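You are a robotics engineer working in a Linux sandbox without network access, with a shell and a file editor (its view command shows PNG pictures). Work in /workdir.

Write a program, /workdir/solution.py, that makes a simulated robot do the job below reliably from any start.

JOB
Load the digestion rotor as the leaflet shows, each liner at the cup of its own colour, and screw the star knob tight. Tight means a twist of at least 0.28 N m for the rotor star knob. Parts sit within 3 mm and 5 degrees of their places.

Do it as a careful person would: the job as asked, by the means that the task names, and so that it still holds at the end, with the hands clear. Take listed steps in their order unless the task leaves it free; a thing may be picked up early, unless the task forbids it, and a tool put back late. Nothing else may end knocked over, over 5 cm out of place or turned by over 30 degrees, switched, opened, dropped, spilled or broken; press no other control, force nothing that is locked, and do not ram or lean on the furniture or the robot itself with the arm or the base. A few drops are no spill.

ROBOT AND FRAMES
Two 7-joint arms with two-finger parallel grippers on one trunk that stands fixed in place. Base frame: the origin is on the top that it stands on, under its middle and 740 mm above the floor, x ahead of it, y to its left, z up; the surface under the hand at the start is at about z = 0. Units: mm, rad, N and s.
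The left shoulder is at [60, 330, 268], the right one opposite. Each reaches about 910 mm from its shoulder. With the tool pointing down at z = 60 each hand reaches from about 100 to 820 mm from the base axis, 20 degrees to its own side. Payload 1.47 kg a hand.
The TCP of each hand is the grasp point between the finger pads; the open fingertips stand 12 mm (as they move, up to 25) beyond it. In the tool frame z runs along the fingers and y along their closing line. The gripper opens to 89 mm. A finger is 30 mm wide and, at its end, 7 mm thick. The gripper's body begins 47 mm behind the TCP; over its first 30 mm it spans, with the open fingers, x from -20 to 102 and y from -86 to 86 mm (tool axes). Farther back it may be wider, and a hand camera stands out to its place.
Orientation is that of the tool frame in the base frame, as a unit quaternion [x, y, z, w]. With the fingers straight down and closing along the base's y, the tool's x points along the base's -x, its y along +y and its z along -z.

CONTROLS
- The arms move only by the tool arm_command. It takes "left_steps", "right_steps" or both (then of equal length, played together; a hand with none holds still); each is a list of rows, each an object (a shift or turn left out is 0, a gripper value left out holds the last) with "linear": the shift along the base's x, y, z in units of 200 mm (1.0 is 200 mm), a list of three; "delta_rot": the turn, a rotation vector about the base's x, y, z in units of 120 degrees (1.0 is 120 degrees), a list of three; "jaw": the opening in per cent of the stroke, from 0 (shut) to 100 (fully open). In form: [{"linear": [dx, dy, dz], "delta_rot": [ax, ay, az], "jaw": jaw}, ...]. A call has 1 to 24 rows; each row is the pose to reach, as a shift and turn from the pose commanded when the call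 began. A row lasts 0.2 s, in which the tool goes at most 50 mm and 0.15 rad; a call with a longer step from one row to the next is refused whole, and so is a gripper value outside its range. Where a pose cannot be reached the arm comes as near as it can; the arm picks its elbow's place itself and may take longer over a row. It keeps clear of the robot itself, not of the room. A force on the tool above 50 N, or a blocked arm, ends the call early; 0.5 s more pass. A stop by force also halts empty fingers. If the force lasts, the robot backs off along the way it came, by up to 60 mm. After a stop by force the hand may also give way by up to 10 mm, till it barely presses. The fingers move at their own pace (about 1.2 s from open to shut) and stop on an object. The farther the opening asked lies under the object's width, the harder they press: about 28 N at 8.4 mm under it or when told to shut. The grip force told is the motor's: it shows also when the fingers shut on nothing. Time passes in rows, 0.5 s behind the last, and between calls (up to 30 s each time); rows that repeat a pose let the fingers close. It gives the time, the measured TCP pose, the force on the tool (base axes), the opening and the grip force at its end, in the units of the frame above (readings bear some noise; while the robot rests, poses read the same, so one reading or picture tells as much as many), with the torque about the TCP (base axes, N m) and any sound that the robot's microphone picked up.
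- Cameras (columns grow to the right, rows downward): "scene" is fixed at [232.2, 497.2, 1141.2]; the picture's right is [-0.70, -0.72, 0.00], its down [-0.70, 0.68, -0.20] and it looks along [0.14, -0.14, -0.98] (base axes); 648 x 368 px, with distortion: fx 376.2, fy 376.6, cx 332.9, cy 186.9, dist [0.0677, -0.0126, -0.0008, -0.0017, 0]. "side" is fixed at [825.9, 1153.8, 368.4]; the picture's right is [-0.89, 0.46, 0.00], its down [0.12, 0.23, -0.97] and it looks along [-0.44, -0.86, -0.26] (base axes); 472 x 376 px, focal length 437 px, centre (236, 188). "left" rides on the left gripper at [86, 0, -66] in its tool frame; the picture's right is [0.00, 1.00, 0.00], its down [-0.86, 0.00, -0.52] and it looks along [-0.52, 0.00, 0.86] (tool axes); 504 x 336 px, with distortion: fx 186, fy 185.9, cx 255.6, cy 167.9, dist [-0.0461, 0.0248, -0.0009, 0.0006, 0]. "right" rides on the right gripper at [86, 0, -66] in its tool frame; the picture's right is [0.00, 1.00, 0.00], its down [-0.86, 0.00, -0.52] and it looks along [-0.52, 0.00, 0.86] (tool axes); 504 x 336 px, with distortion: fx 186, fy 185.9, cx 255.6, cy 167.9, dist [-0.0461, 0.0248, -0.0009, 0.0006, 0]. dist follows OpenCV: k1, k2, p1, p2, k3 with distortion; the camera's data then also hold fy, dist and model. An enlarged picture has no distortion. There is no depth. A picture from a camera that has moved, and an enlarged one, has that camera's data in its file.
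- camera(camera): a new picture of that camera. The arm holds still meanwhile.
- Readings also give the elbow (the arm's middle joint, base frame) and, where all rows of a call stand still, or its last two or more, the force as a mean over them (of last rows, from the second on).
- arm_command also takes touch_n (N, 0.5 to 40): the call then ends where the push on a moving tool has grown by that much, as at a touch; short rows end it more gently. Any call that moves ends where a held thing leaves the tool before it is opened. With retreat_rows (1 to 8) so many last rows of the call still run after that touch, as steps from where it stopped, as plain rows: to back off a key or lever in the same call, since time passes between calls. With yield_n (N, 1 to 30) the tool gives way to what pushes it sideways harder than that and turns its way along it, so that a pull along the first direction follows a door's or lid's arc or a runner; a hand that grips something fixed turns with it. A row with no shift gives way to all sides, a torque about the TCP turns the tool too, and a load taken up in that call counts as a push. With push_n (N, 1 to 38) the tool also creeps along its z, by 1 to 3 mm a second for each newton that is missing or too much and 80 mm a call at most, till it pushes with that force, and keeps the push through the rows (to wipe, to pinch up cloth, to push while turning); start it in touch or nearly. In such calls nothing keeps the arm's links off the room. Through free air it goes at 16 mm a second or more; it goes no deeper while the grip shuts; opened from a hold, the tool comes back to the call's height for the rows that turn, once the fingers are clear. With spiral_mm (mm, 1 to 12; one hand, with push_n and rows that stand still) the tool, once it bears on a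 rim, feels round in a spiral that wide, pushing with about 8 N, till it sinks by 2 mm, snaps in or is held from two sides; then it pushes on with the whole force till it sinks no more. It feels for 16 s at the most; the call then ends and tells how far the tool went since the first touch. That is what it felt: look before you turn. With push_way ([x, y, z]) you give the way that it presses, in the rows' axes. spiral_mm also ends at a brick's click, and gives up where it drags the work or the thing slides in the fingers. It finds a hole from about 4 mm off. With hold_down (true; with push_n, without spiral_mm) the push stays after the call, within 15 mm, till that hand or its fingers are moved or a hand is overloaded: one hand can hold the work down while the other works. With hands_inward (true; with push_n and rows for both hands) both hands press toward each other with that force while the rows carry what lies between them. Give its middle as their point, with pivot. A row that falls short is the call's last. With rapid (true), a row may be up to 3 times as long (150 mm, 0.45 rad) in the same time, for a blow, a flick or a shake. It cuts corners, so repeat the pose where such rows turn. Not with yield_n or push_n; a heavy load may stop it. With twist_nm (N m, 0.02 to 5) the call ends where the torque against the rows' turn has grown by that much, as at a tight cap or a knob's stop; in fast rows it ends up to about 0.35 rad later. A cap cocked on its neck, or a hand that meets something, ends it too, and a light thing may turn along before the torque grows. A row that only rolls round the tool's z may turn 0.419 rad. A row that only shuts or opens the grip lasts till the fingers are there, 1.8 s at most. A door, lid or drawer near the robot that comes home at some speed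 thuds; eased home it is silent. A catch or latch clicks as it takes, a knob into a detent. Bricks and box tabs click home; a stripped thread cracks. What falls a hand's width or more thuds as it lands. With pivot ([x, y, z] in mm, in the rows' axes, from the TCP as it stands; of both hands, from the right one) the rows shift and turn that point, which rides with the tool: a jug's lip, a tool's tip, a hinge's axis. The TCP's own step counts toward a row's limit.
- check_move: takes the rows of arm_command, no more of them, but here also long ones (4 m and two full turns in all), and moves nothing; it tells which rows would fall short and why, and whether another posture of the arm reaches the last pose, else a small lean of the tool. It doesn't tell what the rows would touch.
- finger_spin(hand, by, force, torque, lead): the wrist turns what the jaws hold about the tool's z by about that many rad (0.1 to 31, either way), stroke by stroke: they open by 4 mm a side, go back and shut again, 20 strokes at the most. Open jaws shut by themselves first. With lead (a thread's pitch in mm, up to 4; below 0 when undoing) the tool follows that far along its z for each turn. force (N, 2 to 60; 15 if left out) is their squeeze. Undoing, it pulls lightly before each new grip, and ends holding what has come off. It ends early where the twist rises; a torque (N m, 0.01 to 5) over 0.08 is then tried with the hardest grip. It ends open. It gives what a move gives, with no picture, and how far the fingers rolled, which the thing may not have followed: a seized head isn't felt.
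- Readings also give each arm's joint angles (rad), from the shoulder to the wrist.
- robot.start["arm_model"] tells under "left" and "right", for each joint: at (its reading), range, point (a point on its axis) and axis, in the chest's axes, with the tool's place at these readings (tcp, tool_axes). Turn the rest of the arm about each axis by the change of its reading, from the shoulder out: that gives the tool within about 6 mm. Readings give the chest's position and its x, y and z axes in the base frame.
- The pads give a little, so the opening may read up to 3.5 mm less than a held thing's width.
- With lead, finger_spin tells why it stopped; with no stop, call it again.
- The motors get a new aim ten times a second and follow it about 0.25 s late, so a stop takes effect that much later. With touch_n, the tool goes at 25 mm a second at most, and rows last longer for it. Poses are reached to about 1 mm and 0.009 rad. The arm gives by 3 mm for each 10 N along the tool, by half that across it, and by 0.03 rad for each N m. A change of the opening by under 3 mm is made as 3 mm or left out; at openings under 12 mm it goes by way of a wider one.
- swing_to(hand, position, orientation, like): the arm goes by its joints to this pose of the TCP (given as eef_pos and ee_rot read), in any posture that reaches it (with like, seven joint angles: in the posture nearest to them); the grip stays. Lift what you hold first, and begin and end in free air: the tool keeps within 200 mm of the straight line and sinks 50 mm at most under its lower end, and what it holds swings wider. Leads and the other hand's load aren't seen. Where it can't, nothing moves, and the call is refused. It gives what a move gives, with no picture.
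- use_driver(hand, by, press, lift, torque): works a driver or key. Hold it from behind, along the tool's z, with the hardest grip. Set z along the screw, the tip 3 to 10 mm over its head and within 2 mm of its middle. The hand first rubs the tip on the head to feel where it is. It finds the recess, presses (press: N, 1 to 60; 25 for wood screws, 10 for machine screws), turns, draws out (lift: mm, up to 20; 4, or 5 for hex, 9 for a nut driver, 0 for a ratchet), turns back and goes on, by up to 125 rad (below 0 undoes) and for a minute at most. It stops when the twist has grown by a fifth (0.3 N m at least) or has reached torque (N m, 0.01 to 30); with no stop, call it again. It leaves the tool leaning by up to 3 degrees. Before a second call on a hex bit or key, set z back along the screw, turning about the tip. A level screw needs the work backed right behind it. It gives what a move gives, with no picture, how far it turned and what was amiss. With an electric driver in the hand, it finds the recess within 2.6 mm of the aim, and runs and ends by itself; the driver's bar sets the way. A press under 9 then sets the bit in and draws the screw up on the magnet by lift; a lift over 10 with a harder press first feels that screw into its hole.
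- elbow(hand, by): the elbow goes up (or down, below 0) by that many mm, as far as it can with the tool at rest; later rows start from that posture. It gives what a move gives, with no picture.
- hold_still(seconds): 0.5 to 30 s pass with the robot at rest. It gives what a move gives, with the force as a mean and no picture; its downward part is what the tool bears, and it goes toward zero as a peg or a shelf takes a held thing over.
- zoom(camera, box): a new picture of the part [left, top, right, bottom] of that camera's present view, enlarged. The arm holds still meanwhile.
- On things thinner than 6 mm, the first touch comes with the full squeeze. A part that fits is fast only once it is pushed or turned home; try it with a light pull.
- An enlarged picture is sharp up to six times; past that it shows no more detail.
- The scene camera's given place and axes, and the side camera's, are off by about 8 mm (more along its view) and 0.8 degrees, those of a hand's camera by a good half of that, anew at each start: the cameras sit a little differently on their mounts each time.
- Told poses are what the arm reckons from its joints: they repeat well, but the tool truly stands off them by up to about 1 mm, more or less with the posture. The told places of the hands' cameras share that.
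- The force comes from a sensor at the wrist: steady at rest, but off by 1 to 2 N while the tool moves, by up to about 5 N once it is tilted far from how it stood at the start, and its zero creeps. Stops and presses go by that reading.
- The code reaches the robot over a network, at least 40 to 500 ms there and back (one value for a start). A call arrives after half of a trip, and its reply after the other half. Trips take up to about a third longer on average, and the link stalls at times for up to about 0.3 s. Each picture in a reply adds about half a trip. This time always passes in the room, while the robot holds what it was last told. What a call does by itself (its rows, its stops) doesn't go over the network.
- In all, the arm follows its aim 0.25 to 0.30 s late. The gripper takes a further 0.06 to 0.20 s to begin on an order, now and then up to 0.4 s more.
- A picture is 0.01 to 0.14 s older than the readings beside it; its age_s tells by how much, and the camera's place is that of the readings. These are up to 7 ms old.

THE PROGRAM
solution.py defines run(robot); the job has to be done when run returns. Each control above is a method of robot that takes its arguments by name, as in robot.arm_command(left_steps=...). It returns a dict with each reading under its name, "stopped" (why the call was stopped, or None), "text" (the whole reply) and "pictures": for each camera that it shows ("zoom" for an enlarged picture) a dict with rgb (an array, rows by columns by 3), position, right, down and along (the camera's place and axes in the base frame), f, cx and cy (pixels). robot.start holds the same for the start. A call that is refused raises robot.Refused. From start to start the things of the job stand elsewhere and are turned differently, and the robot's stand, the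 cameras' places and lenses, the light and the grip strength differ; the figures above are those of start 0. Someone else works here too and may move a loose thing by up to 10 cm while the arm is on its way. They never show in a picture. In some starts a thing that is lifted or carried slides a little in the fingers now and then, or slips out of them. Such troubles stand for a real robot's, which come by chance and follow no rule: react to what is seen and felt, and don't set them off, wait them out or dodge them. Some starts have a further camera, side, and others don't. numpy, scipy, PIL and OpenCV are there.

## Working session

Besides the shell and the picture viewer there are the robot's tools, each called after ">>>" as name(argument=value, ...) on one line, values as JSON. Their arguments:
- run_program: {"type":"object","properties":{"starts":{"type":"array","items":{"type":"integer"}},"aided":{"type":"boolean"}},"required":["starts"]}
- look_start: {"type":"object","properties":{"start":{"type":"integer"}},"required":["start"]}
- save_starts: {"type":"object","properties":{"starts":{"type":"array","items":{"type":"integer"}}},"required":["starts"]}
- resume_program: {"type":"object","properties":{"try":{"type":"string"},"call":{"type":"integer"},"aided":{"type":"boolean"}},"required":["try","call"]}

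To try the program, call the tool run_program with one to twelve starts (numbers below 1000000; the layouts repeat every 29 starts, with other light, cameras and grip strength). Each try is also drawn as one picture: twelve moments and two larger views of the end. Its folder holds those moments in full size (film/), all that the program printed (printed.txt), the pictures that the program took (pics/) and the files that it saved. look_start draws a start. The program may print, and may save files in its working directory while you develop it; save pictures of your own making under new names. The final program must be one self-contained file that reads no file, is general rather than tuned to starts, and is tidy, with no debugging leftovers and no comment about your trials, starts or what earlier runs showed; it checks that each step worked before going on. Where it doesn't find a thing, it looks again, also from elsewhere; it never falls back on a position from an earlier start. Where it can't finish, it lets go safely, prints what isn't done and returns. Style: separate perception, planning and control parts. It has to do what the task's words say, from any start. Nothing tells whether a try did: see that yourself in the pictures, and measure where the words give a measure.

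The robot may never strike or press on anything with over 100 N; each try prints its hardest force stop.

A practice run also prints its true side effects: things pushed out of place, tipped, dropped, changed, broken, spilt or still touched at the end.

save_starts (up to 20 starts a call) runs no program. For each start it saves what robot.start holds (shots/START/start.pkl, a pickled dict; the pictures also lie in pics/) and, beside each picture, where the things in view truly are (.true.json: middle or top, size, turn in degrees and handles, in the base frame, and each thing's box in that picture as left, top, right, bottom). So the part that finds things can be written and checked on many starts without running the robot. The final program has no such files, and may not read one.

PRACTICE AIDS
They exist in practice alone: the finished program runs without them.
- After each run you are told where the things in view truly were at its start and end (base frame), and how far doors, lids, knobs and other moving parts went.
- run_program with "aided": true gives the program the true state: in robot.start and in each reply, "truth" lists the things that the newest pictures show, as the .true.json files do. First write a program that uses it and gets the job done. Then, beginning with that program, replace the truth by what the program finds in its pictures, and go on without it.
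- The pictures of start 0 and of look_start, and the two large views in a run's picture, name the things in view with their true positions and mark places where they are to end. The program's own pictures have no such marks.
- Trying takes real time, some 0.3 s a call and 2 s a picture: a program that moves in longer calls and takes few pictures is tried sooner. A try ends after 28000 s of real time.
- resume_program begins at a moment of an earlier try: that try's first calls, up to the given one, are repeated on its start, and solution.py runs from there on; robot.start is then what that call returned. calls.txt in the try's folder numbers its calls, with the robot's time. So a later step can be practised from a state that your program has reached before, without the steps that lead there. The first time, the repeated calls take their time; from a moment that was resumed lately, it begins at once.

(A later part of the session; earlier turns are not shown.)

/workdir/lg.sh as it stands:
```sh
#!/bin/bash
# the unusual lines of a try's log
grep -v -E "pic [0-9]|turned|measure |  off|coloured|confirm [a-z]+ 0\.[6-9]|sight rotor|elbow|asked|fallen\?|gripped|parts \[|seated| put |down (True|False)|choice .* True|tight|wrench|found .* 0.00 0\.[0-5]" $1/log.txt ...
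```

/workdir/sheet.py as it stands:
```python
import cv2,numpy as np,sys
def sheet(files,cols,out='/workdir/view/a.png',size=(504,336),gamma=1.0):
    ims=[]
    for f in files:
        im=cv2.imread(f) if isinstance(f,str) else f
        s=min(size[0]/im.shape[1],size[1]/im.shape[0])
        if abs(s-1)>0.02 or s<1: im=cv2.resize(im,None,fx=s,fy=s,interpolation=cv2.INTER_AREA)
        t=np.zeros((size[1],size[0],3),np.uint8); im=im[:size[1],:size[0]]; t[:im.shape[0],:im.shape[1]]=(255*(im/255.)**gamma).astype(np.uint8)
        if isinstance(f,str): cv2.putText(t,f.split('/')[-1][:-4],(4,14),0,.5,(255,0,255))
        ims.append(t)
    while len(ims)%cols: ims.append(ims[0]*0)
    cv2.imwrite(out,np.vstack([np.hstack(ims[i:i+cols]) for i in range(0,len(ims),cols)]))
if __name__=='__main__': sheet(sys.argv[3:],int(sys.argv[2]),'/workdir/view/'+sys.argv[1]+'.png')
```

>>> run_program(starts=[14,16,17,21,22,23])

```text
start 14: the program ran to its end; ended at 776 s after 494 calls; force stops 0; side effects: none; picture: runs/024_start14/film.png
truly, at the start (base frame, mm): digestion rotor middle [355.0, -229.0, 84.0], turned -51.0 degrees; pressure sleeve middle [59.0, -202.0, 42.0], turned 25.0 degrees; red banded liner middle [707.0, -241.0, 52.0], turned -88.0 degrees; liner lid middle [433.0, -92.0, 14.0], turned -166.0 degrees; pressure sleeve middle [281.0, -65.0, 42.0], turned 150.0 degrees; yellow banded liner middle [470.0, -328.0, 52.0], turned -174.0 degrees; liner lid middle [246.0, -374.0, 14.0], turned -35.0 degrees; pressure sleeve middle [234.0, -141.0, 42.0], turned 5.0 degrees; green banded liner middle [540.0, -242.0, 52.0], turned -41.0 degrees; liner lid middle [632.0, -292.0, 14.0], turned -59.0 degrees; pressure sleeve middle [177.0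, -38.0, 42.0], turned -112.0 degrees; blue banded liner middle [554.0, -372.0, 52.0], turned -147.0 degrees; liner lid middle [402.0, -405.0, 14.0], turned 143.0 degrees; rotor clamping cross middle [162.0, 133.0, 15.0], turned 85.0 degrees; rotor star knob middle [698.0, -458.0, 11.0], turned -10.0 degrees; leaflet middle [564.0, 0.0, 133.0], turned -44.0 degrees
truly, at the end (base frame, mm): digestion rotor middle [354.0, -229.0, 84.0], turned -53.0 degrees; pressure sleeve middle [409.0, -238.0, 56.0], turned -99.0 degrees; red banded liner middle [299.0, -221.0, 66.0], turned 11.0 degrees; liner lid middle [347.0, -285.0, 124.0], turned 137.0 degrees; pressure sleeve middle [362.0, -174.0, 56.0], turned 152.0 degrees; yellow banded liner middle [347.0, -285.0, 66.0], turned 116.0 degrees; liner lid middle [410.0, -237.0, 124.0], turned -3.0 degrees; pressure sleeve middle [299.0, -221.0, 56.0], turned 92.0 degrees; green banded liner middle [409.0, -238.0, 66.0], turned -37.0 degrees; liner lid middle [299.0, -221.0, 124.0], turned 34.0 degrees; pressure sleeve middle [346.0, -285.0, 56.0], turned 115.0 degrees; blue banded liner middle [362.0, -174.0, 66.0], turned -101.0 degrees; liner lid middle [363.0, -174.0, 124.0], turned -175.0 degrees; rotor clamping cross middle [355.0, -229.0, 138.0], turned 37.0 degrees; rotor star knob middle [354.0, -229.0, 164.0], turned 39.0 degrees; leaflet middle [564.0, 0.0, 133.0], turned -44.0 degrees
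sleeve at the green cup: the part stopped 6 mm short of its seat
sleeve at the green cup: a move was stopped: stopped in row 4 (right hand): the held thing left the tool; the commanded pose is now the measured one
sleeve at the green cup: the part is not in its seat
The rotor is loaded and the knob tightened to 0.44 N m.
real 531 s, cpu 44 s, calls 494

start 16: the program ran to its end; ended at 712 s after 459 calls; force stops 0; side effects: none; picture: runs/024_start16/film.png
truly, at the start (base frame, mm): digestion rotor middle [341.0, 211.0, 84.0], turned -137.0 degrees; pressure sleeve middle [693.0, 246.0, 42.0], turned -31.0 degrees; red banded liner middle [245.0, -77.0, 52.0], turned 136.0 degrees; liner lid middle [398.0, 334.0, 14.0], turned -139.0 degrees; pressure sleeve middle [574.0, 246.0, 42.0], turned 144.0 degrees; yellow banded liner middle [100.0, 171.0, 52.0], turned -64.0 degrees; liner lid middle [603.0, 356.0, 14.0], turned -76.0 degrees; pressure sleeve middle [633.0, 431.0, 42.0], turned 99.0 degrees; green banded liner middle [370.0, 42.0, 52.0], turned -135.0 degrees; liner lid middle [221.0, 356.0, 14.0], turned -173.0 degrees; pressure sleeve middle [263.0, 434.0, 42.0], turned 97.0 degrees; blue banded liner middle [228.0, 100.0, 52.0], turned -117.0 degrees; liner lid middle [297.0, -17.0, 14.0], turned 28.0 degrees; rotor clamping cross middle [497.0, 562.0, 15.0], turned 86.0 degrees; rotor star knob middle [132.0, -91.0, 11.0], turned -158.0 degrees; leaflet middle [531.0, -16.0, 133.0], turned -134.0 degrees
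truly, at the end (base frame, mm): digestion rotor middle [341.0, 211.0, 84.0], turned -137.0 degrees; pressure sleeve middle [397.0, 209.0, 56.0], turned -63.0 degrees; red banded liner middle [343.0, 267.0, 66.0], turned -105.0 degrees; liner lid middle [339.0, 155.0, 124.0], turned 170.0 degrees; pressure sleeve middle [339.0, 155.0, 56.0], turned 103.0 degrees; yellow banded liner middle [285.0, 213.0, 66.0], turned -136.0 degrees; liner lid middle [343.0, 267.0, 124.0], turned -68.0 degrees; pressure sleeve middle [285.0, 213.0, 56.0], turned -64.0 degrees; green banded liner middle [339.0, 154.0, 66.0], turned -148.0 degrees; liner lid middle [397.0, 209.0, 124.0], turned 155.0 degrees; pressure sleeve middle [343.0, 267.0, 56.0], turned 144.0 degrees; blue banded liner middle [397.0, 209.0, 66.0], turned -78.0 degrees; liner lid middle [285.0, 213.0, 124.0], turned -34.0 degrees; rotor clamping cross middle [341.0, 211.0, 138.0], turned 43.0 degrees; rotor star knob middle [341.0, 211.0, 164.0], turned -120.0 degrees; leaflet middle [531.0, -16.0, 133.0], turned -134.0 degrees
knob: the part is no longer where it was
The rotor is loaded and the knob tightened to 0.46 N m.
real 506 s, cpu 37 s, calls 459

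start 17: the program ran to its end; ended at 1183 s after 528 calls; force stops 3, the hardest at 65 N; side effects: none; picture: runs/024_start17/film.png
truly, at the start (base frame, mm): digestion rotor middle [339.0, 222.0, 84.0], turned 47.0 degrees; pressure sleeve middle [479.0, 278.0, 42.0], turned -89.0 degrees; red banded liner middle [196.0, -38.0, 52.0], turned -152.0 degrees; liner lid middle [476.0, 488.0, 14.0], turned -13.0 degrees; pressure sleeve middle [559.0, 305.0, 42.0], turned -72.0 degrees; yellow banded liner middle [254.0, 29.0, 52.0], turned -20.0 degrees; liner lid middle [582.0, 504.0, 14.0], turned -139.0 degrees; pressure sleeve middle [475.0, 161.0, 42.0], turned 101.0 degrees; green banded liner middle [320.0, 0.0, 52.0], turned -5.0 degrees; liner lid middle [417.0, 87.0, 14.0], turned -85.0 degrees; pressure sleeve middle [533.0, 203.0, 42.0], turned -146.0 degrees; blue banded liner middle [302.0, 64.0, 52.0], turned 34.0 degrees; liner lid middle [266.0, -119.0, 14.0], turned -134.0 degrees; rotor clamping cross middle [711.0, 440.0, 15.0], turned 4.0 degrees; rotor star knob middle [125.0, -3.0, 11.0], turned -91.0 degrees; leaflet middle [523.0, -25.0, 133.0], turned -135.0 degrees
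truly, at the end (base frame, mm): digestion rotor middle [301.0, 50.0, 84.0], turned 40.0 degrees; pressure sleeve middle [297.0, -6.0, 56.0], turned 177.0 degrees; red banded liner middle [296.0, -7.0, 66.0], turned -139.0 degrees; liner lid middle [306.0, 106.0, 124.0], turned 4.0 degrees; pressure sleeve middle [246.0, 55.0, 56.0], turned 145.0 degrees; yellow banded liner middle [357.0, 45.0, 66.0], turned 14.0 degrees; liner lid middle [296.0, -6.0, 124.0], turned 168.0 degrees; pressure sleeve middle [357.0, 45.0, 56.0], turned 104.0 degrees; green banded liner middle [306.0, 106.0, 66.0], turned 95.0 degrees; liner lid middle [245.0, 56.0, 124.0], turned 155.0 degrees; pressure sleeve middle [306.0, 105.0, 56.0], turned -59.0 degrees; blue banded liner middle [246.0, 55.0, 66.0], turned 4.0 degrees; liner lid middle [356.0, 45.0, 124.0], turned 11.0 degrees; rotor clamping cross middle [301.0, 50.0, 138.0], turned -50.0 degrees; rotor star knob middle [301.0, 50.0, 172.0], turned 101.0 degrees; leaflet middle [523.0, -25.0, 133.0], turned -135.0 degrees
tightening: the knob is not to be seen on the spindle
knob: the part is not in its seat
knob: a move was stopped: stopped in row 9 (left hand): the force on the tool passed its limit at 50 N (the readings are from after the stop); the commanded pose is now the measured one
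knob: the part in the fingers could not be made out
knob: the part in the fingers could not be made out
knob: the part in the fingers could not be made out
knob: the part in the fingers could not be made out
knob: the part in the fingers could not be made out
knob: the part in the fingers could not be made out
knob: the part in the fingers could not be made out
knob: the part in the fingers could not be made out
Stopped because 10 tries at one step failed. Not done: knob, tightening the knob.
real 1018 s, cpu 401 s, calls 528

start 21: the program ran to its end; ended at 480 s after 283 calls; force stops 0; side effects: none; picture: runs/024_start21/film.png
truly, at the start (base frame, mm): digestion rotor middle [330.0, -172.0, 84.0], turned -137.0 degrees; pressure sleeve middle [268.0, -365.0, 42.0], turned 110.0 degrees; red banded liner middle [557.0, -205.0, 52.0], turned 84.0 degrees; liner lid middle [294.0, 73.0, 14.0], turned 134.0 degrees; pressure sleeve middle [480.0, -125.0, 42.0], turned -70.0 degrees; yellow banded liner middle [455.0, -346.0, 52.0], turned -6.0 degrees; liner lid middle [197.0, -105.0, 14.0], turned -37.0 degrees; pressure sleeve middle [48.0, -183.0, 42.0], turned -171.0 degrees; green banded liner middle [496.0, -234.0, 52.0], turned -159.0 degrees; liner lid middle [393.0, -423.0, 14.0], turned 82.0 degrees; pressure sleeve middle [196.0, -313.0, 42.0], turned -135.0 degrees; blue banded liner middle [546.0, -466.0, 52.0], turned 145.0 degrees; liner lid middle [349.0, -475.0, 14.0], turned 99.0 degrees; rotor clamping cross middle [170.0, 108.0, 15.0], turned 49.0 degrees; rotor star knob middle [609.0, -366.0, 11.0], turned -107.0 degrees; leaflet middle [591.0, -32.0, 133.0], turned -45.0 degrees
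truly, at the end (base frame, mm): digestion rotor middle [330.0, -172.0, 84.0], turned -137.0 degrees; pressure sleeve middle [328.0, -227.0, 56.0], turned 69.0 degrees; red banded liner middle [557.0, -205.0, 52.0], turned 84.0 degrees; liner lid middle [294.0, 73.0, 14.0], turned 134.0 degrees; pressure sleeve middle [275.0, -170.0, 56.0], turned 89.0 degrees; yellow banded liner middle [455.0, -346.0, 52.0], turned -6.0 degrees; liner lid middle [197.0, -105.0, 14.0], turned -37.0 degrees; pressure sleeve middle [341.0, -108.0, 67.0], turned 139.0 degrees; green banded liner middle [496.0, -234.0, 52.0], turned -159.0 degrees; liner lid middle [393.0, -423.0, 14.0], turned 82.0 degrees; pressure sleeve middle [196.0, -313.0, 42.0], turned -135.0 degrees; blue banded liner middle [546.0, -466.0, 52.0], turned 145.0 degrees; liner lid middle [349.0, -475.0, 14.0], turned 99.0 degrees; rotor clamping cross middle [170.0, 108.0, 15.0], turned 49.0 degrees; rotor star knob middle [609.0, -366.0, 11.0], turned -107.0 degrees; leaflet middle [591.0, -32.0, 133.0], turned -45.0 degrees
sleeve at the red cup: the part stopped 7 mm short of its seat
sleeve at the red cup: the part is not in its seat
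sleeve at the red cup: the part is no longer where it was
sleeve at the red cup: the part is no longer where it was
sleeve at the red cup: the part is no longer where it was
sleeve at the red cup: the part is no longer where it was
sleeve at the red cup: the part is no longer where it was
sleeve at the red cup: the part is no longer where it was
sleeve at the red cup: the part is no longer where it was
sleeve at the red cup: the part is no longer where it was
Stopped because 10 tries at one step failed. Not done: sleeve at the red cup, sleeve at the blue cup, liner at the yellow cup, liner at the green cup, liner at the red cup, liner at the blue cup, lid at the yellow cup, lid at the green cup, lid at the red cup, lid at the blue cup, cross, knob, tightening the knob.
real 408 s, cpu 175 s, calls 283

start 22: the program ran to its end; ended at 691 s after 437 calls; force stops 0; side effects: none; picture: runs/024_start22/film.png
truly, at the start (base frame, mm): digestion rotor middle [302.0, 165.0, 84.0], turned -130.0 degrees; pressure sleeve middle [502.0, 366.0, 42.0], turned -24.0 degrees; red banded liner middle [112.0, -46.0, 52.0], turned 135.0 degrees; liner lid middle [638.0, 314.0, 14.0], turned 20.0 degrees; pressure sleeve middle [404.0, 59.0, 42.0], turned -46.0 degrees; yellow banded liner middle [131.0, 136.0, 52.0], turned 179.0 degrees; liner lid middle [381.0, 388.0, 14.0], turned 87.0 degrees; pressure sleeve middle [289.0, 459.0, 42.0], turned -160.0 degrees; green banded liner middle [210.0, -20.0, 52.0], turned 154.0 degrees; liner lid middle [347.0, 10.0, 14.0], turned -16.0 degrees; pressure sleeve middle [394.0, 292.0, 42.0], turned -116.0 degrees; blue banded liner middle [49.0, 115.0, 52.0], turned -179.0 degrees; liner lid middle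 [217.0, 298.0, 14.0], turned 103.0 degrees; rotor clamping cross middle [601.0, 457.0, 15.0], turned -27.0 degrees; rotor star knob middle [163.0, -95.0, 11.0], turned -150.0 degrees; leaflet middle [500.0, -54.0, 133.0], turned -135.0 degrees
truly, at the end (base frame, mm): digestion rotor middle [302.0, 165.0, 84.0], turned -130.0 degrees; pressure sleeve middle [298.0, 221.0, 56.0], turned 70.0 degrees; red banded liner middle [298.0, 220.0, 66.0], turned -93.0 degrees; liner lid middle [246.0, 160.0, 124.0], turned -76.0 degrees; pressure sleeve middle [246.0, 160.0, 56.0], turned 159.0 degrees; yellow banded liner middle [246.0, 160.0, 66.0], turned 117.0 degrees; liner lid middle [308.0, 109.0, 124.0], turned 33.0 degrees; pressure sleeve middle [358.0, 170.0, 56.0], turned 145.0 degrees; green banded liner middle [307.0, 109.0, 66.0], turned 157.0 degrees; liner lid middle [298.0, 221.0, 124.0], turned 90.0 degrees; pressure sleeve middle [307.0, 109.0, 56.0], turned -171.0 degrees; blue banded liner middle [357.0, 170.0, 66.0], turned -114.0 degrees; liner lid middle [358.0, 170.0, 124.0], turned 57.0 degrees; rotor clamping cross middle [303.0, 165.0, 138.0], turned -40.0 degrees; rotor star knob middle [302.0, 165.0, 164.0], turned -92.0 degrees; leaflet middle [500.0, -54.0, 133.0], turned -135.0 degrees
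The rotor is loaded and the knob tightened to 0.46 N m.
real 485 s, cpu 33 s, calls 437

start 23: the program ran to its end; ended at 676 s after 430 calls; force stops 0; side effects: none; picture: runs/024_start23/film.png
truly, at the start (base frame, mm): digestion rotor middle [339.0, 198.0, 84.0], turned -135.0 degrees; pressure sleeve middle [256.0, 494.0, 42.0], turned -125.0 degrees; red banded liner middle [256.0, -88.0, 52.0], turned -51.0 degrees; liner lid middle [463.0, 385.0, 14.0], turned 34.0 degrees; pressure sleeve middle [567.0, 301.0, 42.0], turned 121.0 degrees; yellow banded liner middle [158.0, 127.0, 52.0], turned 168.0 degrees; liner lid middle [162.0, 278.0, 14.0], turned -41.0 degrees; pressure sleeve middle [643.0, 441.0, 42.0], turned -62.0 degrees; green banded liner middle [258.0, 14.0, 52.0], turned 144.0 degrees; liner lid middle [376.0, 413.0, 14.0], turned -23.0 degrees; pressure sleeve middle [492.0, 163.0, 42.0], turned 169.0 degrees; blue banded liner middle [68.0, 57.0, 52.0], turned 61.0 degrees; liner lid middle [392.0, 57.0, 14.0], turned -126.0 degrees; rotor clamping cross middle [522.0, 561.0, 15.0], turned 47.0 degrees; rotor star knob middle [146.0, -37.0, 11.0], turned -127.0 degrees; leaflet middle [560.0, -1.0, 133.0], turned -134.0 degrees
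truly, at the end (base frame, mm): digestion rotor middle [339.0, 197.0, 84.0], turned -136.0 degrees; pressure sleeve middle [394.0, 197.0, 56.0], turned 155.0 degrees; red banded liner middle [339.0, 253.0, 66.0], turned 67.0 degrees; liner lid middle [283.0, 198.0, 124.0], turned -67.0 degrees; pressure sleeve middle [339.0, 254.0, 56.0], turned -149.0 degrees; yellow banded liner middle [283.0, 198.0, 66.0], turned 80.0 degrees; liner lid middle [395.0, 197.0, 124.0], turned -2.0 degrees; pressure sleeve middle [283.0, 198.0, 56.0], turned 137.0 degrees; green banded liner middle [338.0, 142.0, 66.0], turned 144.0 degrees; liner lid middle [338.0, 142.0, 124.0], turned -74.0 degrees; pressure sleeve middle [338.0, 142.0, 56.0], turned 89.0 degrees; blue banded liner middle [394.0, 197.0, 66.0], turned 159.0 degrees; liner lid middle [340.0, 253.0, 124.0], turned -77.0 degrees; rotor clamping cross middle [339.0, 197.0, 138.0], turned -46.0 degrees; rotor star knob middle [339.0, 197.0, 164.0], turned -96.0 degrees; leaflet middle [560.0, -1.0, 133.0], turned -134.0 degrees
The rotor is loaded and the knob tightened to 0.45 N m.
real 472 s, cpu 35 s, calls 430
```

```bash
cd /workdir && grep -n -B14 -A14 "not to be seen on the spindle" runs/024_start17/log.txt | cut -c1-220; ./lg.sh runs/024_start17 | tail -60
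```

```text
357-359   coloured True
358-359   seated knob [-1.22 -2.37  9.53] 0.00
359-360 measure knob 0.32 [-0.06  0.07 -1.54] 161.51 0.24
360-360    pic 101
361-362     [call 362 elbow] None 
362-363 measure knob 0.23 [-0.03  0.04 -1.61] 161.43 0.23
363-363    pic 102
364-365 measure knob 0.26 [ 0.09  0.01 -1.5 ] 161.54 0.23
365-365    pic 103
366-367 measure knob 0.23 [-0.07  0.1  -4.5 ] 158.54 0.22
367-367    pic 104
368-369     [call 369 elbow] None 
369-370 measure knob 0.24 [ 0.05  0.01 -3.42] 159.62 0.24
370-370    pic 105
371:370 PRINT tightening: the knob is not to be seen on the spindle
372-373 measure knob 0.30 [ 0.    0.02 -3.8 ] 159.24 0.19
373-373    pic 106
374-375 measure knob 0.32 [ 0.14  0.04 -4.08] 158.96 0.19
375-375    pic 107
376-377 measure knob 0.27 [-0.1   0.15 -4.36] 158.69 0.23
377-377    pic 108
378-379     [call 379 elbow] None 
379-380 measure knob 0.19 [ 0.07  0.04 -1.82] 161.22 0.18
380-380    pic 109
381-382     [call 382 elbow] None 
382-383 measure knob 0.15 [ 0.04 -0.08 -3.1 ] 159.94 0.20
383-383    pic 110
384-383 PRINT knob: the part is not in its seat
385-388    pic 111
443 found knob [306.69 296.27  22.  ] 90.00 0.43 None False True
447 found knob [424.34 211.01  22.  ] 90.00 0.46 None True True
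448 found knob [418.53 235.11  22.  ] 90.00 0.40 None True True
449 found knob [416.55 208.95  49.54] 87.26 0.59 None True True
450 found knob [416.   244.66  22.  ] 90.00 0.43 None False True
451 found knob [423.82 213.67  22.  ] 90.00 0.43 None True True
452 found knob [418.58 197.23  53.48] 91.54 0.55 None True True
453 found knob [418.66 198.55  62.84] 91.91 0.53 None True True
454 found knob [418.58 200.37  73.67] 92.33 0.52 None True True
459 found knob [328.34 138.93  22.  ] 90.00 0.51 None False True
460 found knob [385.69 148.84  22.  ] 90.00 0.45 None True True
461 found knob [384.04 156.1   22.  ] 90.00 0.54 None True True
462 found knob [433.37 191.54  38.45] 94.76 0.45 None False True
463 found knob [385.33 148.86  22.  ] 90.00 0.44 None True True
464 found knob [385.77 149.02  22.  ] 90.00 0.46 None True True
465 found knob [330.39 138.87  22.  ] 90.00 0.50 None False True
466 found knob [385.26 148.81  22.  ] 90.00 0.45 None True True
471 found knob [304.89 144.06  22.  ] 90.00 0.30 None False True
472 found knob [256.03 203.81  22.  ] 90.00 0.35 None False True
473 found knob [272.4  177.62  22.  ] 90.00 0.39 None False True
474 found knob [310.65 149.12  22.  ] 90.00 0.39 None True True
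475 found knob [338.54 222.76 171.55] 0.16 0.85 None True True
475 choice left 2.43 False
480 review fallen knob [338.99 223.05 170.91] [ 0.45  0.29 -0.64] 0.46 0.92
480 pick knob None [338.9  223.03 160.41] moved [ 0.45  0.29 -0.64] 0.92 [ -0.37 298.95 187.84   0.28  -0.01   0.01   0.  ]
489 set down knob [278.28  47.71  -0.  ] 0.00 [ -0.91 357.15  28.88   0.04  -0.     0.02   0.  ]
490     [call 490 arm_command] stopped in row 9 (left hand): the force on the tool passed its limit at 50 N (the readings are from after the stop); the commande
490 PRINT knob: a move was stopped: stopped in row 9 (left hand): the force on the tool passed its limit at 50 N (the readings are from after the stop); the com
495 held 0.50 shift [ 6.51  1.92 10.88] turn [-0.21 -0.52 -0.31] gap 41.70
495 PRINT knob: the part in the fingers could not be made out
499 held 0.51 shift [ 6.3   1.74 11.12] turn [-0.47 -0.29 -0.34] gap 41.70
499 PRINT knob: the part in the fingers could not be made out
502 held 0.49 shift [ 6.58  2.25 10.9 ] turn [ 0.06 -0.85  0.68] gap 41.70
502 PRINT knob: the part in the fingers could not be made out
505 held 0.50 shift [ 6.37  1.89 10.77] turn [-0.16 -0.15  0.1 ] gap 41.70
505 PRINT knob: the part in the fingers could not be made out
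508 held 0.50 shift [ 6.77  1.42 10.79] turn [-0.35 -0.31 -0.03] gap 41.70
508 PRINT knob: the part in the fingers could not be made out
512 held 0.48 shift [ 5.76  2.09 10.85] turn [-0.51  0.56  0.02] gap 41.70
512 PRINT knob: the part in the fingers could not be made out
515 held 0.51 shift [ 5.64  1.19 11.22] turn [-0.82  0.24 -0.75] gap 41.70
515 PRINT knob: the part in the fingers could not be made out
518 held 0.56 shift [ 4.7   1.07 10.48] turn [-1.05  2.27 -0.81] gap 41.70
518 PRINT knob: the part in the fingers could not be made out
519 set down knob [278.28  47.71   4.5 ] 0.00 [ -0.92 364.42  23.89  -0.13   0.     0.04  -0.  ]
520 short time: 1169.9
left_eef_pos: [301.6, 39.9, 182.6]
left_ee_rot: [0.867, -0.498, 0.009, -0.015]
left_contact_force: [22.0, 20.5, 36.0]
left_mean force: [21.71, 20.47, 35.74]
left_moment: [1.06, -0.62, -0.32]
left_finger_gap: 41.7
left_finger_force: 20.7
left_joint angles: [0.724, -0.26, 0.164, 2.445, 0.009, 0.948, -0.166]
right_eef_pos: [223.7, -234.8, 549.9]
right_ee_
521 set down knob [278.28  47.71   6.83] 0.00 [ -0.93 368.61  24.5   -0.29  -0.02  -0.05  -0.  ]
522     [call 522 arm_command] stopped in row 2 (left hand): the force on the tool passed its limit at 65 N (the readings are from after the stop); the commande
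523 set down knob [278.28  47.71   2.78] 0.00 [ -0.9  370.12  23.55   0.21   0.01   0.    -0.  ]
524     [call 524 arm_command] stopped in row 5 (left hand): the force on the tool passed its limit at 63 N (the readings are from after the stop); the commande
```

View /workdir/runs/024_start17/film.png

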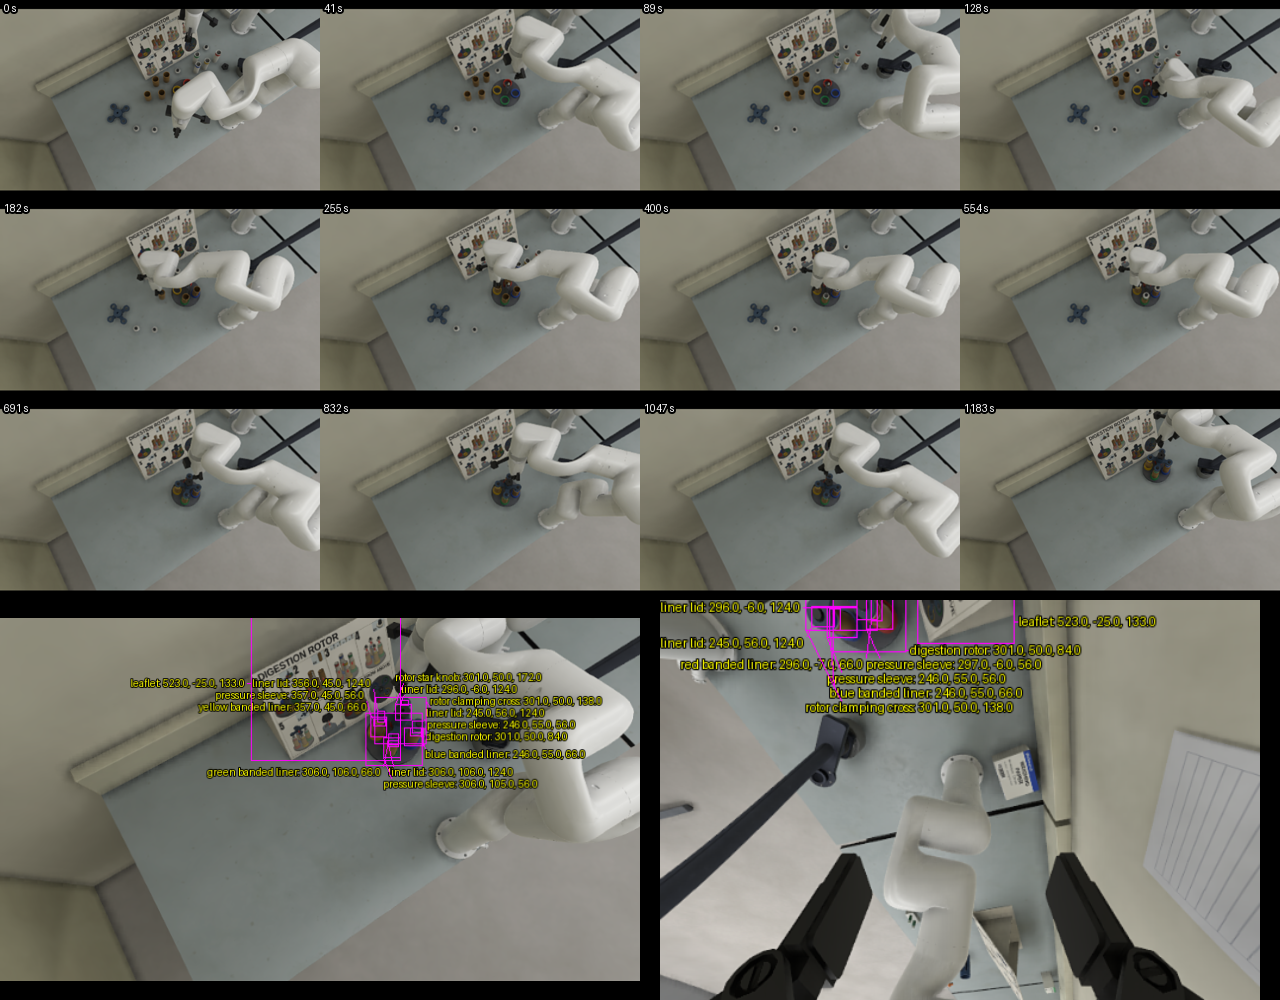

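```bash
cd /workdir && sed -n 336,360p runs/024_start17/log.txt | cut -c1-220; grep -n -A25 "choice left 2.43" runs/024_start17/log.txt | cut -c1-200; cd runs/024_start17; ls d09[5-9]* d10[0-3]*;  python3 ../../sheet.py a 3 d096* d097* d098* d099* d100* d101*
```

```text
339 pick knob None [126.54  -3.03   0.  ] moved [0.99 0.41 0.  ] 0.80 [ -1.37 339.71  27.43   1.05   0.     0.    -0.  ]
343 confirm knob 0.97 [-1.04  0.25 -0.99] 1.00
343    pic 94
345 confirm knob 0.96 [-0.99 -0.08 -0.98] 1.00
345    pic 95
346 gripped 41.70 19.1 [-0.3 -0.2  1.3]
347 put knob 7.85 [ -0.37 298.98 180.64   0.91  -0.    -0.    -0.  ]
349     [call 349 elbow] None 
350 held 0.91 shift [ 0.46  0.05 -0.42] turn [-0.31 -0.01 -0.1 ] gap 41.70
350    pic 96
350 measure rotor 0.81 shift [-0.03  0.31  0.45] top [-0.03  0.31  0.45] tilt 0.00
350    pic 97
352 held 0.92 shift [ 0.51 -0.26 -0.04] turn [-0.01  0.03 -0.1 ] gap 41.70
352    pic 98
352 measure rotor 0.81 shift [-0.04  0.19  0.12] top [-0.04  0.19  0.12] tilt 0.00
352    pic 99
352   off [ 0.47  0.03 48.73] 0.32 [ 0.68 -0.62 -0.27  2.57 -0.16  1.18  1.06]
355     [call 355 arm_command] stopped in row 9 (left hand): the force on the tool changed by as much as was asked; the commanded pose now lies on the row's line, as far along as the tool got 
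356   down True short -1.07 [-1.78 -0.92  7.73] [-7.6 -2.8  5.2] 41.70
359 measure knob 0.61 [-0.21  0.22  1.8 ] 163.04 0.22
359    pic 100
359   coloured True
359   seated knob [-1.22 -2.37  9.53] 0.00
360 measure knob 0.32 [-0.06  0.07 -1.54] 161.51 0.24
360    pic 101
584:475 choice left 2.43 False
585-478     [call 478 elbow] None 
586-480 review fallen knob [338.99 223.05 170.91] [ 0.45  0.29 -0.64] 0.46 0.92
587-480    pic 180
588-480 pick knob None [338.9  223.03 160.41] moved [ 0.45  0.29 -0.64] 0.92 [ -0.37 298.95 187.84   0.28  -0.01   0.01   0.  ]
589-484 confirm knob 0.97 [-0.28  0.31  0.19] 1.00
590-484    pic 181
591-486 confirm knob 0.95 [-0.01  0.15  0.31] 1.00
592-486    pic 182
593-487 gripped 41.70 20.7 [-0.8 -3.9  1.9]
594-489 held 0.91 shift [-0.12 -0.62 -0.9 ] turn [ 0.16  1.08 -0.01] gap 41.70
595-489    pic 183
596-489 set down knob [278.28  47.71  -0.  ] 0.00 [ -0.91 357.15  28.88   0.04  -0.     0.02   0.  ]
597-490     [call 490 arm_command] stopped in row 9 (left hand): the force on the tool passed its limit at 50 N (the readings are from after the stop); the commanded pose is now the measured one 
598-490 PRINT knob: a move was stopped: stopped in row 9 (left hand): the force on the tool passed its limit at 50 N (the readings are from after the stop); the commanded pose is now the measured one
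599-491 put knob 8.02 [ -0.36 299.47 182.39   1.41  -0.     0.02   0.  ]
600-494     [call 494 elbow] None 
601-495 held 0.50 shift [ 6.51  1.92 10.88] turn [-0.21 -0.52 -0.31] gap 41.70
602-495    pic 184
603-495 PRINT knob: the part in the fingers could not be made out
604-496 put knob 7.79 [ -0.36 299.44 182.39   1.58  -0.     0.02   0.  ]
605-498     [call 498 elbow] None 
606-499 held 0.51 shift [ 6.3   1.74 11.12] turn [-0.47 -0.29 -0.34] gap 41.70
607-499    pic 185
608-499 PRINT knob: the part in the fingers could not be made out
609-500 put knob 7.55 [ -0.36 299.39 182.39   1.76  -0.     0.02   0.  ]
d095_confirm.jpg
d096_held.jpg
d097_measure.jpg
d098_held.jpg
d099_measure.jpg
d100_knob.jpg
d101_knob.jpg
d102_knob.jpg
d103_knob.jpg
```

```bash
cd /workdir && grep -n -B22 -A50 "stopped 7 mm short" runs/024_start21/log.txt | grep -v "fallen?" | cut -c1-200; echo; grep -n -B18 -A22 "stopped 6 mm short" runs/024_start14/log.txt | grep -v "fallen?" | cut -c1-200
```

```text
77- 87 choice right 12.30 True
78- 91     [call 91 elbow] None 
79- 92 pick sleeve None [  47.89 -183.54    0.  ] moved [ 0.44 -1.89  0.22] 0.91 [  1.65 149.15  67.71  -0.08  -0.     0.35   0.  ]
80- 96 confirm sleeve 0.92 [-0.4  -0.11 -0.53] 1.00
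81- 96    pic 15
82- 98 confirm sleeve 0.89 [-0.43 -0.87 -0.36] 1.00
83- 98    pic 16
84- 99 gripped 39.60 25.0 [-0.1  0.1  0.1]
85-100 put sleeve at the red cup 16.49 [  0.67 348.31  81.61   0.34  -0.     0.35   0.  ]
86-102 held 0.81 shift [-0.48 -1.41 -5.17] turn [11.36 -0.13  0.02] gap 39.60
87-102    pic 17
88-102 measure rotor 0.82 shift [-0.19 -1.52 -0.11] top [-0.19 -1.52 -0.11] tilt 0.00
89-102    pic 18
90-104 held 0.77 shift [-0.03 -0.58 -0.11] turn [ 0.01  0.03 -0.  ] gap 39.60
91-104    pic 19
92-104 measure rotor 0.77 shift [-0.19 -0.37 -0.22] top [-0.19 -0.37 -0.22] tilt 0.00
93-104    pic 20
94-104   off [-0.5   0.12 57.29] 0.31 [ 0.93  0.18 -0.16  2.07 -0.11  1.42 -0.21]
95-107     [call 107 arm_command] stopped in row 8 (right hand): the force on the tool changed by as much as was asked; the commanded pose now lies on the row's line, as far along as the tool got 
96-108     [call 108 arm_command] stopped in row 2 (right hand): the force on the tool changed by as much as was asked; the commanded pose now lies on the row's line, as far along as the tool got 
97-109     [call 109 arm_command] stopped in row 3 (right hand): the force on the tool changed by as much as was asked; the commanded pose now lies on the row's line, as far along as the tool got 
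98-109   down True short 6.75 [0.67 1.53 6.75] [-0.2 -0.1  0.4] 39.20
99:110 PRINT sleeve at the red cup: the part stopped 7 mm short of its seat
100-112 put sleeve at the red cup 17.00 [  0.67 363.29  84.45  -0.    -0.     0.55   0.  ]
101-114 held 0.75 shift [  0.38 -13.53  -4.99] turn [ 2.05 -0.7  -0.01] gap 39.20
102-114    pic 21
103-114 measure rotor 0.76 shift [-0.02  0.6   0.39] top [-0.02  0.6   0.39] tilt 0.00
104-114    pic 22
105-116 held 0.71 shift [0.92 5.44 0.05] turn [-0.14 -0.24  0.  ] gap 39.20
106-116    pic 23
107-116 measure rotor 0.86 shift [-0.32 -0.34  0.15] top [-0.32 -0.34  0.15] tilt 0.00
108-116    pic 24
109-116   off [ 5.6   3.54 56.89] 0.11 [ 0.87  0.29 -0.23  1.93  0.06  1.52 -0.06]
110-118 held 0.71 shift [-0.27  5.3  -0.22] turn [0.08 0.45 0.  ] gap 39.20
111-118    pic 25
112-118 measure rotor 0.86 shift [ 0.37 -0.23  0.  ] top [ 0.37 -0.23  0.  ] tilt 0.00
113-118    pic 26
114-118   off [ 2.58  3.53 56.91] 0.38 [ 0.87  0.27 -0.23  1.95  0.06  1.52 -0.05]
115-120 held 0.70 shift [ 0.03  2.3  -0.11] turn [-0.17 -0.37 -0.  ] gap 39.20
116-120    pic 27
117-120 measure rotor 0.87 shift [-0.12  0.29 -0.06] top [-0.12  0.29 -0.06] tilt 0.00
118-120    pic 28
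119-120   off [ 1.84  1.17 57.78] 0.43 [ 0.87  0.26 -0.23  1.97  0.05  1.51 -0.05]
120-123     [call 123 arm_command] stopped in row 11 (right hand): the force on the tool changed by as much as was asked; the commanded pose now lies on the row's line, as far along as the tool got 
121-124     [call 124 arm_command] stopped in row 4 (right hand): the force on the tool changed by as much as was asked; the commanded pose now lies on the row's line, as far along as the tool got 
122-125     [call 125 arm_command] stopped in row 5 (right hand): the force on the tool changed by as much as was asked; the commanded pose now lies on the row's line, as far along as the tool got 
123-125   down True short 1.91 [0.65 0.26 1.91] [ 2.6  1.6 -0.7] 39.20
124-128 measure sleeve 0.13 shift [ 2.59 -4.5   0.05] top [ 2.55 -4.53  0.05] tilt 0.19
125-128    pic 29
126-131 measure sleeve 0.23 shift [-5.35  5.86 -0.04] top [-5.67  5.97 -0.04] tilt 0.32
127-131    pic 30
128-133 measure sleeve 0.08 shift [-4.81  5.99 -0.14] top [-5.26  5.85 -0.14] tilt 0.46
129-133    pic 31
130-135 measure sleeve 0.13 shift [6.25 5.86 0.1 ] top [6.27 5.63 0.1 ] tilt 0.29
131-135    pic 32
132-137 measure sleeve 0.21 shift [ 4.93 -4.78  0.08] top [ 5.15 -4.85  0.08] tilt 0.17
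133-137    pic 33
134-137 PRINT sleeve at the red cup: the part is not in its seat
135-142    pic 34
137-143    pic 35
138-143 found sleeve [ 338.68 -110.04   59.27] 79.12 0.45 None True True
140-144    pic 36
141-144 found sleeve [ 338.09 -101.54   20.  ] 90.00 0.32 None True True
143-145    pic 37
144-145 found sleeve [343.   -99.93  19.88] 83.29 0.32 None True True
146-146    pic 38
147-146 found sleeve [ 342.95 -104.58   20.  ] 90.00 0.17 None True True
149-147    pic 39

105-129    pic 22
106-131 confirm sleeve 0.92 [ 0.59 -0.4  -0.59] 1.00
107-131    pic 23
108-132 gripped 40.00 26.5 [ 0.1 -0.5  1. ]
109-133 put sleeve at the green cup 16.77 [  0.27 366.33  81.81   0.16  -0.     0.34   0.  ]
110-135 held 0.79 shift [ 0.07 -1.13 -5.91] turn [12.99  0.05  0.01] gap 40.00
111-135    pic 24
112-135 measure rotor 0.79 shift [-1.03  0.32  0.23] top [-1.03  0.32  0.23] tilt 0.00
113-135    pic 25
114-137 held 0.79 shift [ 0.39  0.27 -0.22] turn [-0.02 -0.5   0.  ] gap 40.00
115-137    pic 26
116-137 measure rotor 0.76 shift [-0.48 -0.15 -0.21] top [-0.48 -0.15 -0.21] tilt 0.00
117-137    pic 27
118-137   off [ 0.72  0.22 57.33] 0.37 [ 0.59  0.29 -0.31  1.94  0.01  1.49 -0.15]
119-140     [call 140 arm_command] stopped in row 7 (right hand): the force on the tool changed by as much as was asked; the commanded pose now lies on the row's line, as far along as the tool got 
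120-141     [call 141 arm_command] stopped in row 3 (right hand): the force on the tool changed by as much as was asked; the commanded pose now lies on the row's line, as far along as the tool got 
121-142     [call 142 arm_command] stopped in row 2 (right hand): the force on the tool changed by as much as was asked; the commanded pose now lies on the row's line, as far along as the tool got 
122-142   down True short 5.73 [-0.15 -1.44  5.73] [-2.7 -0.3  3. ] 40.00
123:143 PRINT sleeve at the green cup: the part stopped 6 mm short of its seat
124-145 put sleeve at the green cup 16.77 [  0.27 382.17  85.27   0.15   0.01   0.57  -0.  ]
125-147 held 0.81 shift [ 0.44 -7.05 -2.36] turn [ 0.84 -0.34 -0.01] gap 40.00
126-147    pic 28
127-147 measure rotor 0.72 shift [-0.01  0.2  -0.16] top [-0.01  0.2  -0.16] tilt 0.00
128-147    pic 29
129-149 held 0.70 shift [-0.17  0.12 -0.14] turn [-0.3  -0.11  0.  ] gap 40.00
130-149    pic 30
131-149 measure rotor 0.78 shift [ 0.26 -0.42  0.4 ] top [ 0.26 -0.42  0.4 ] tilt 0.00
132-149    pic 31
133-149   off [-0.25  1.09 56.72] 0.14 [ 0.55  0.32 -0.26  1.89  0.01  1.52 -0.16]
134-152     [call 152 arm_command] stopped in row 7 (right hand): the force on the tool changed by as much as was asked; the commanded pose now lies on the row's line, as far along as the tool got 
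135-153     [call 153 arm_command] stopped in row 1 (right hand): the force on the tool changed by as much as was asked; the commanded pose now lies on the row's line, as far along as the tool got 
136-154     [call 154 arm_command] stopped in row 1 (right hand): the force on the tool changed by as much as was asked; the commanded pose now lies on the row's line, as far along as the tool got 
137-154   down True short 18.15 [-0.06 -0.08 18.15] [-1.7  0.8  1.4] 40.00
138-155     [call 155 arm_command] stopped in row 4 (right hand): the held thing left the tool; the commanded pose is now the measured one 
139-155 PRINT sleeve at the green cup: a move was stopped: stopped in row 4 (right hand): the held thing left the tool; the commanded pose is now the measured one
140-155 lost at [ 410.26 -234.75   66.21] 29.40
141-159 measure sleeve 0.90 shift [ 1.23 -0.3  -0.  ] top [ 1.3  -0.68 -0.  ] tilt 0.38
142-159    pic 32
143-159   coloured False
144-159   seated sleeve at the red cup [ 0.41 -0.33  0.23] 0.38
145-160 measure sleeve 0.91 shift [-0.16  1.16 -0.56] top [ 0.34  0.63 -0.56] tilt 0.30
```

```bash
cd /workdir/runs/024_start21 && python3 ../../sheet.py a 3 d016* d017* d019* d021* d023* d025* d027* d029* d030*
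```

```text
(no output)
```

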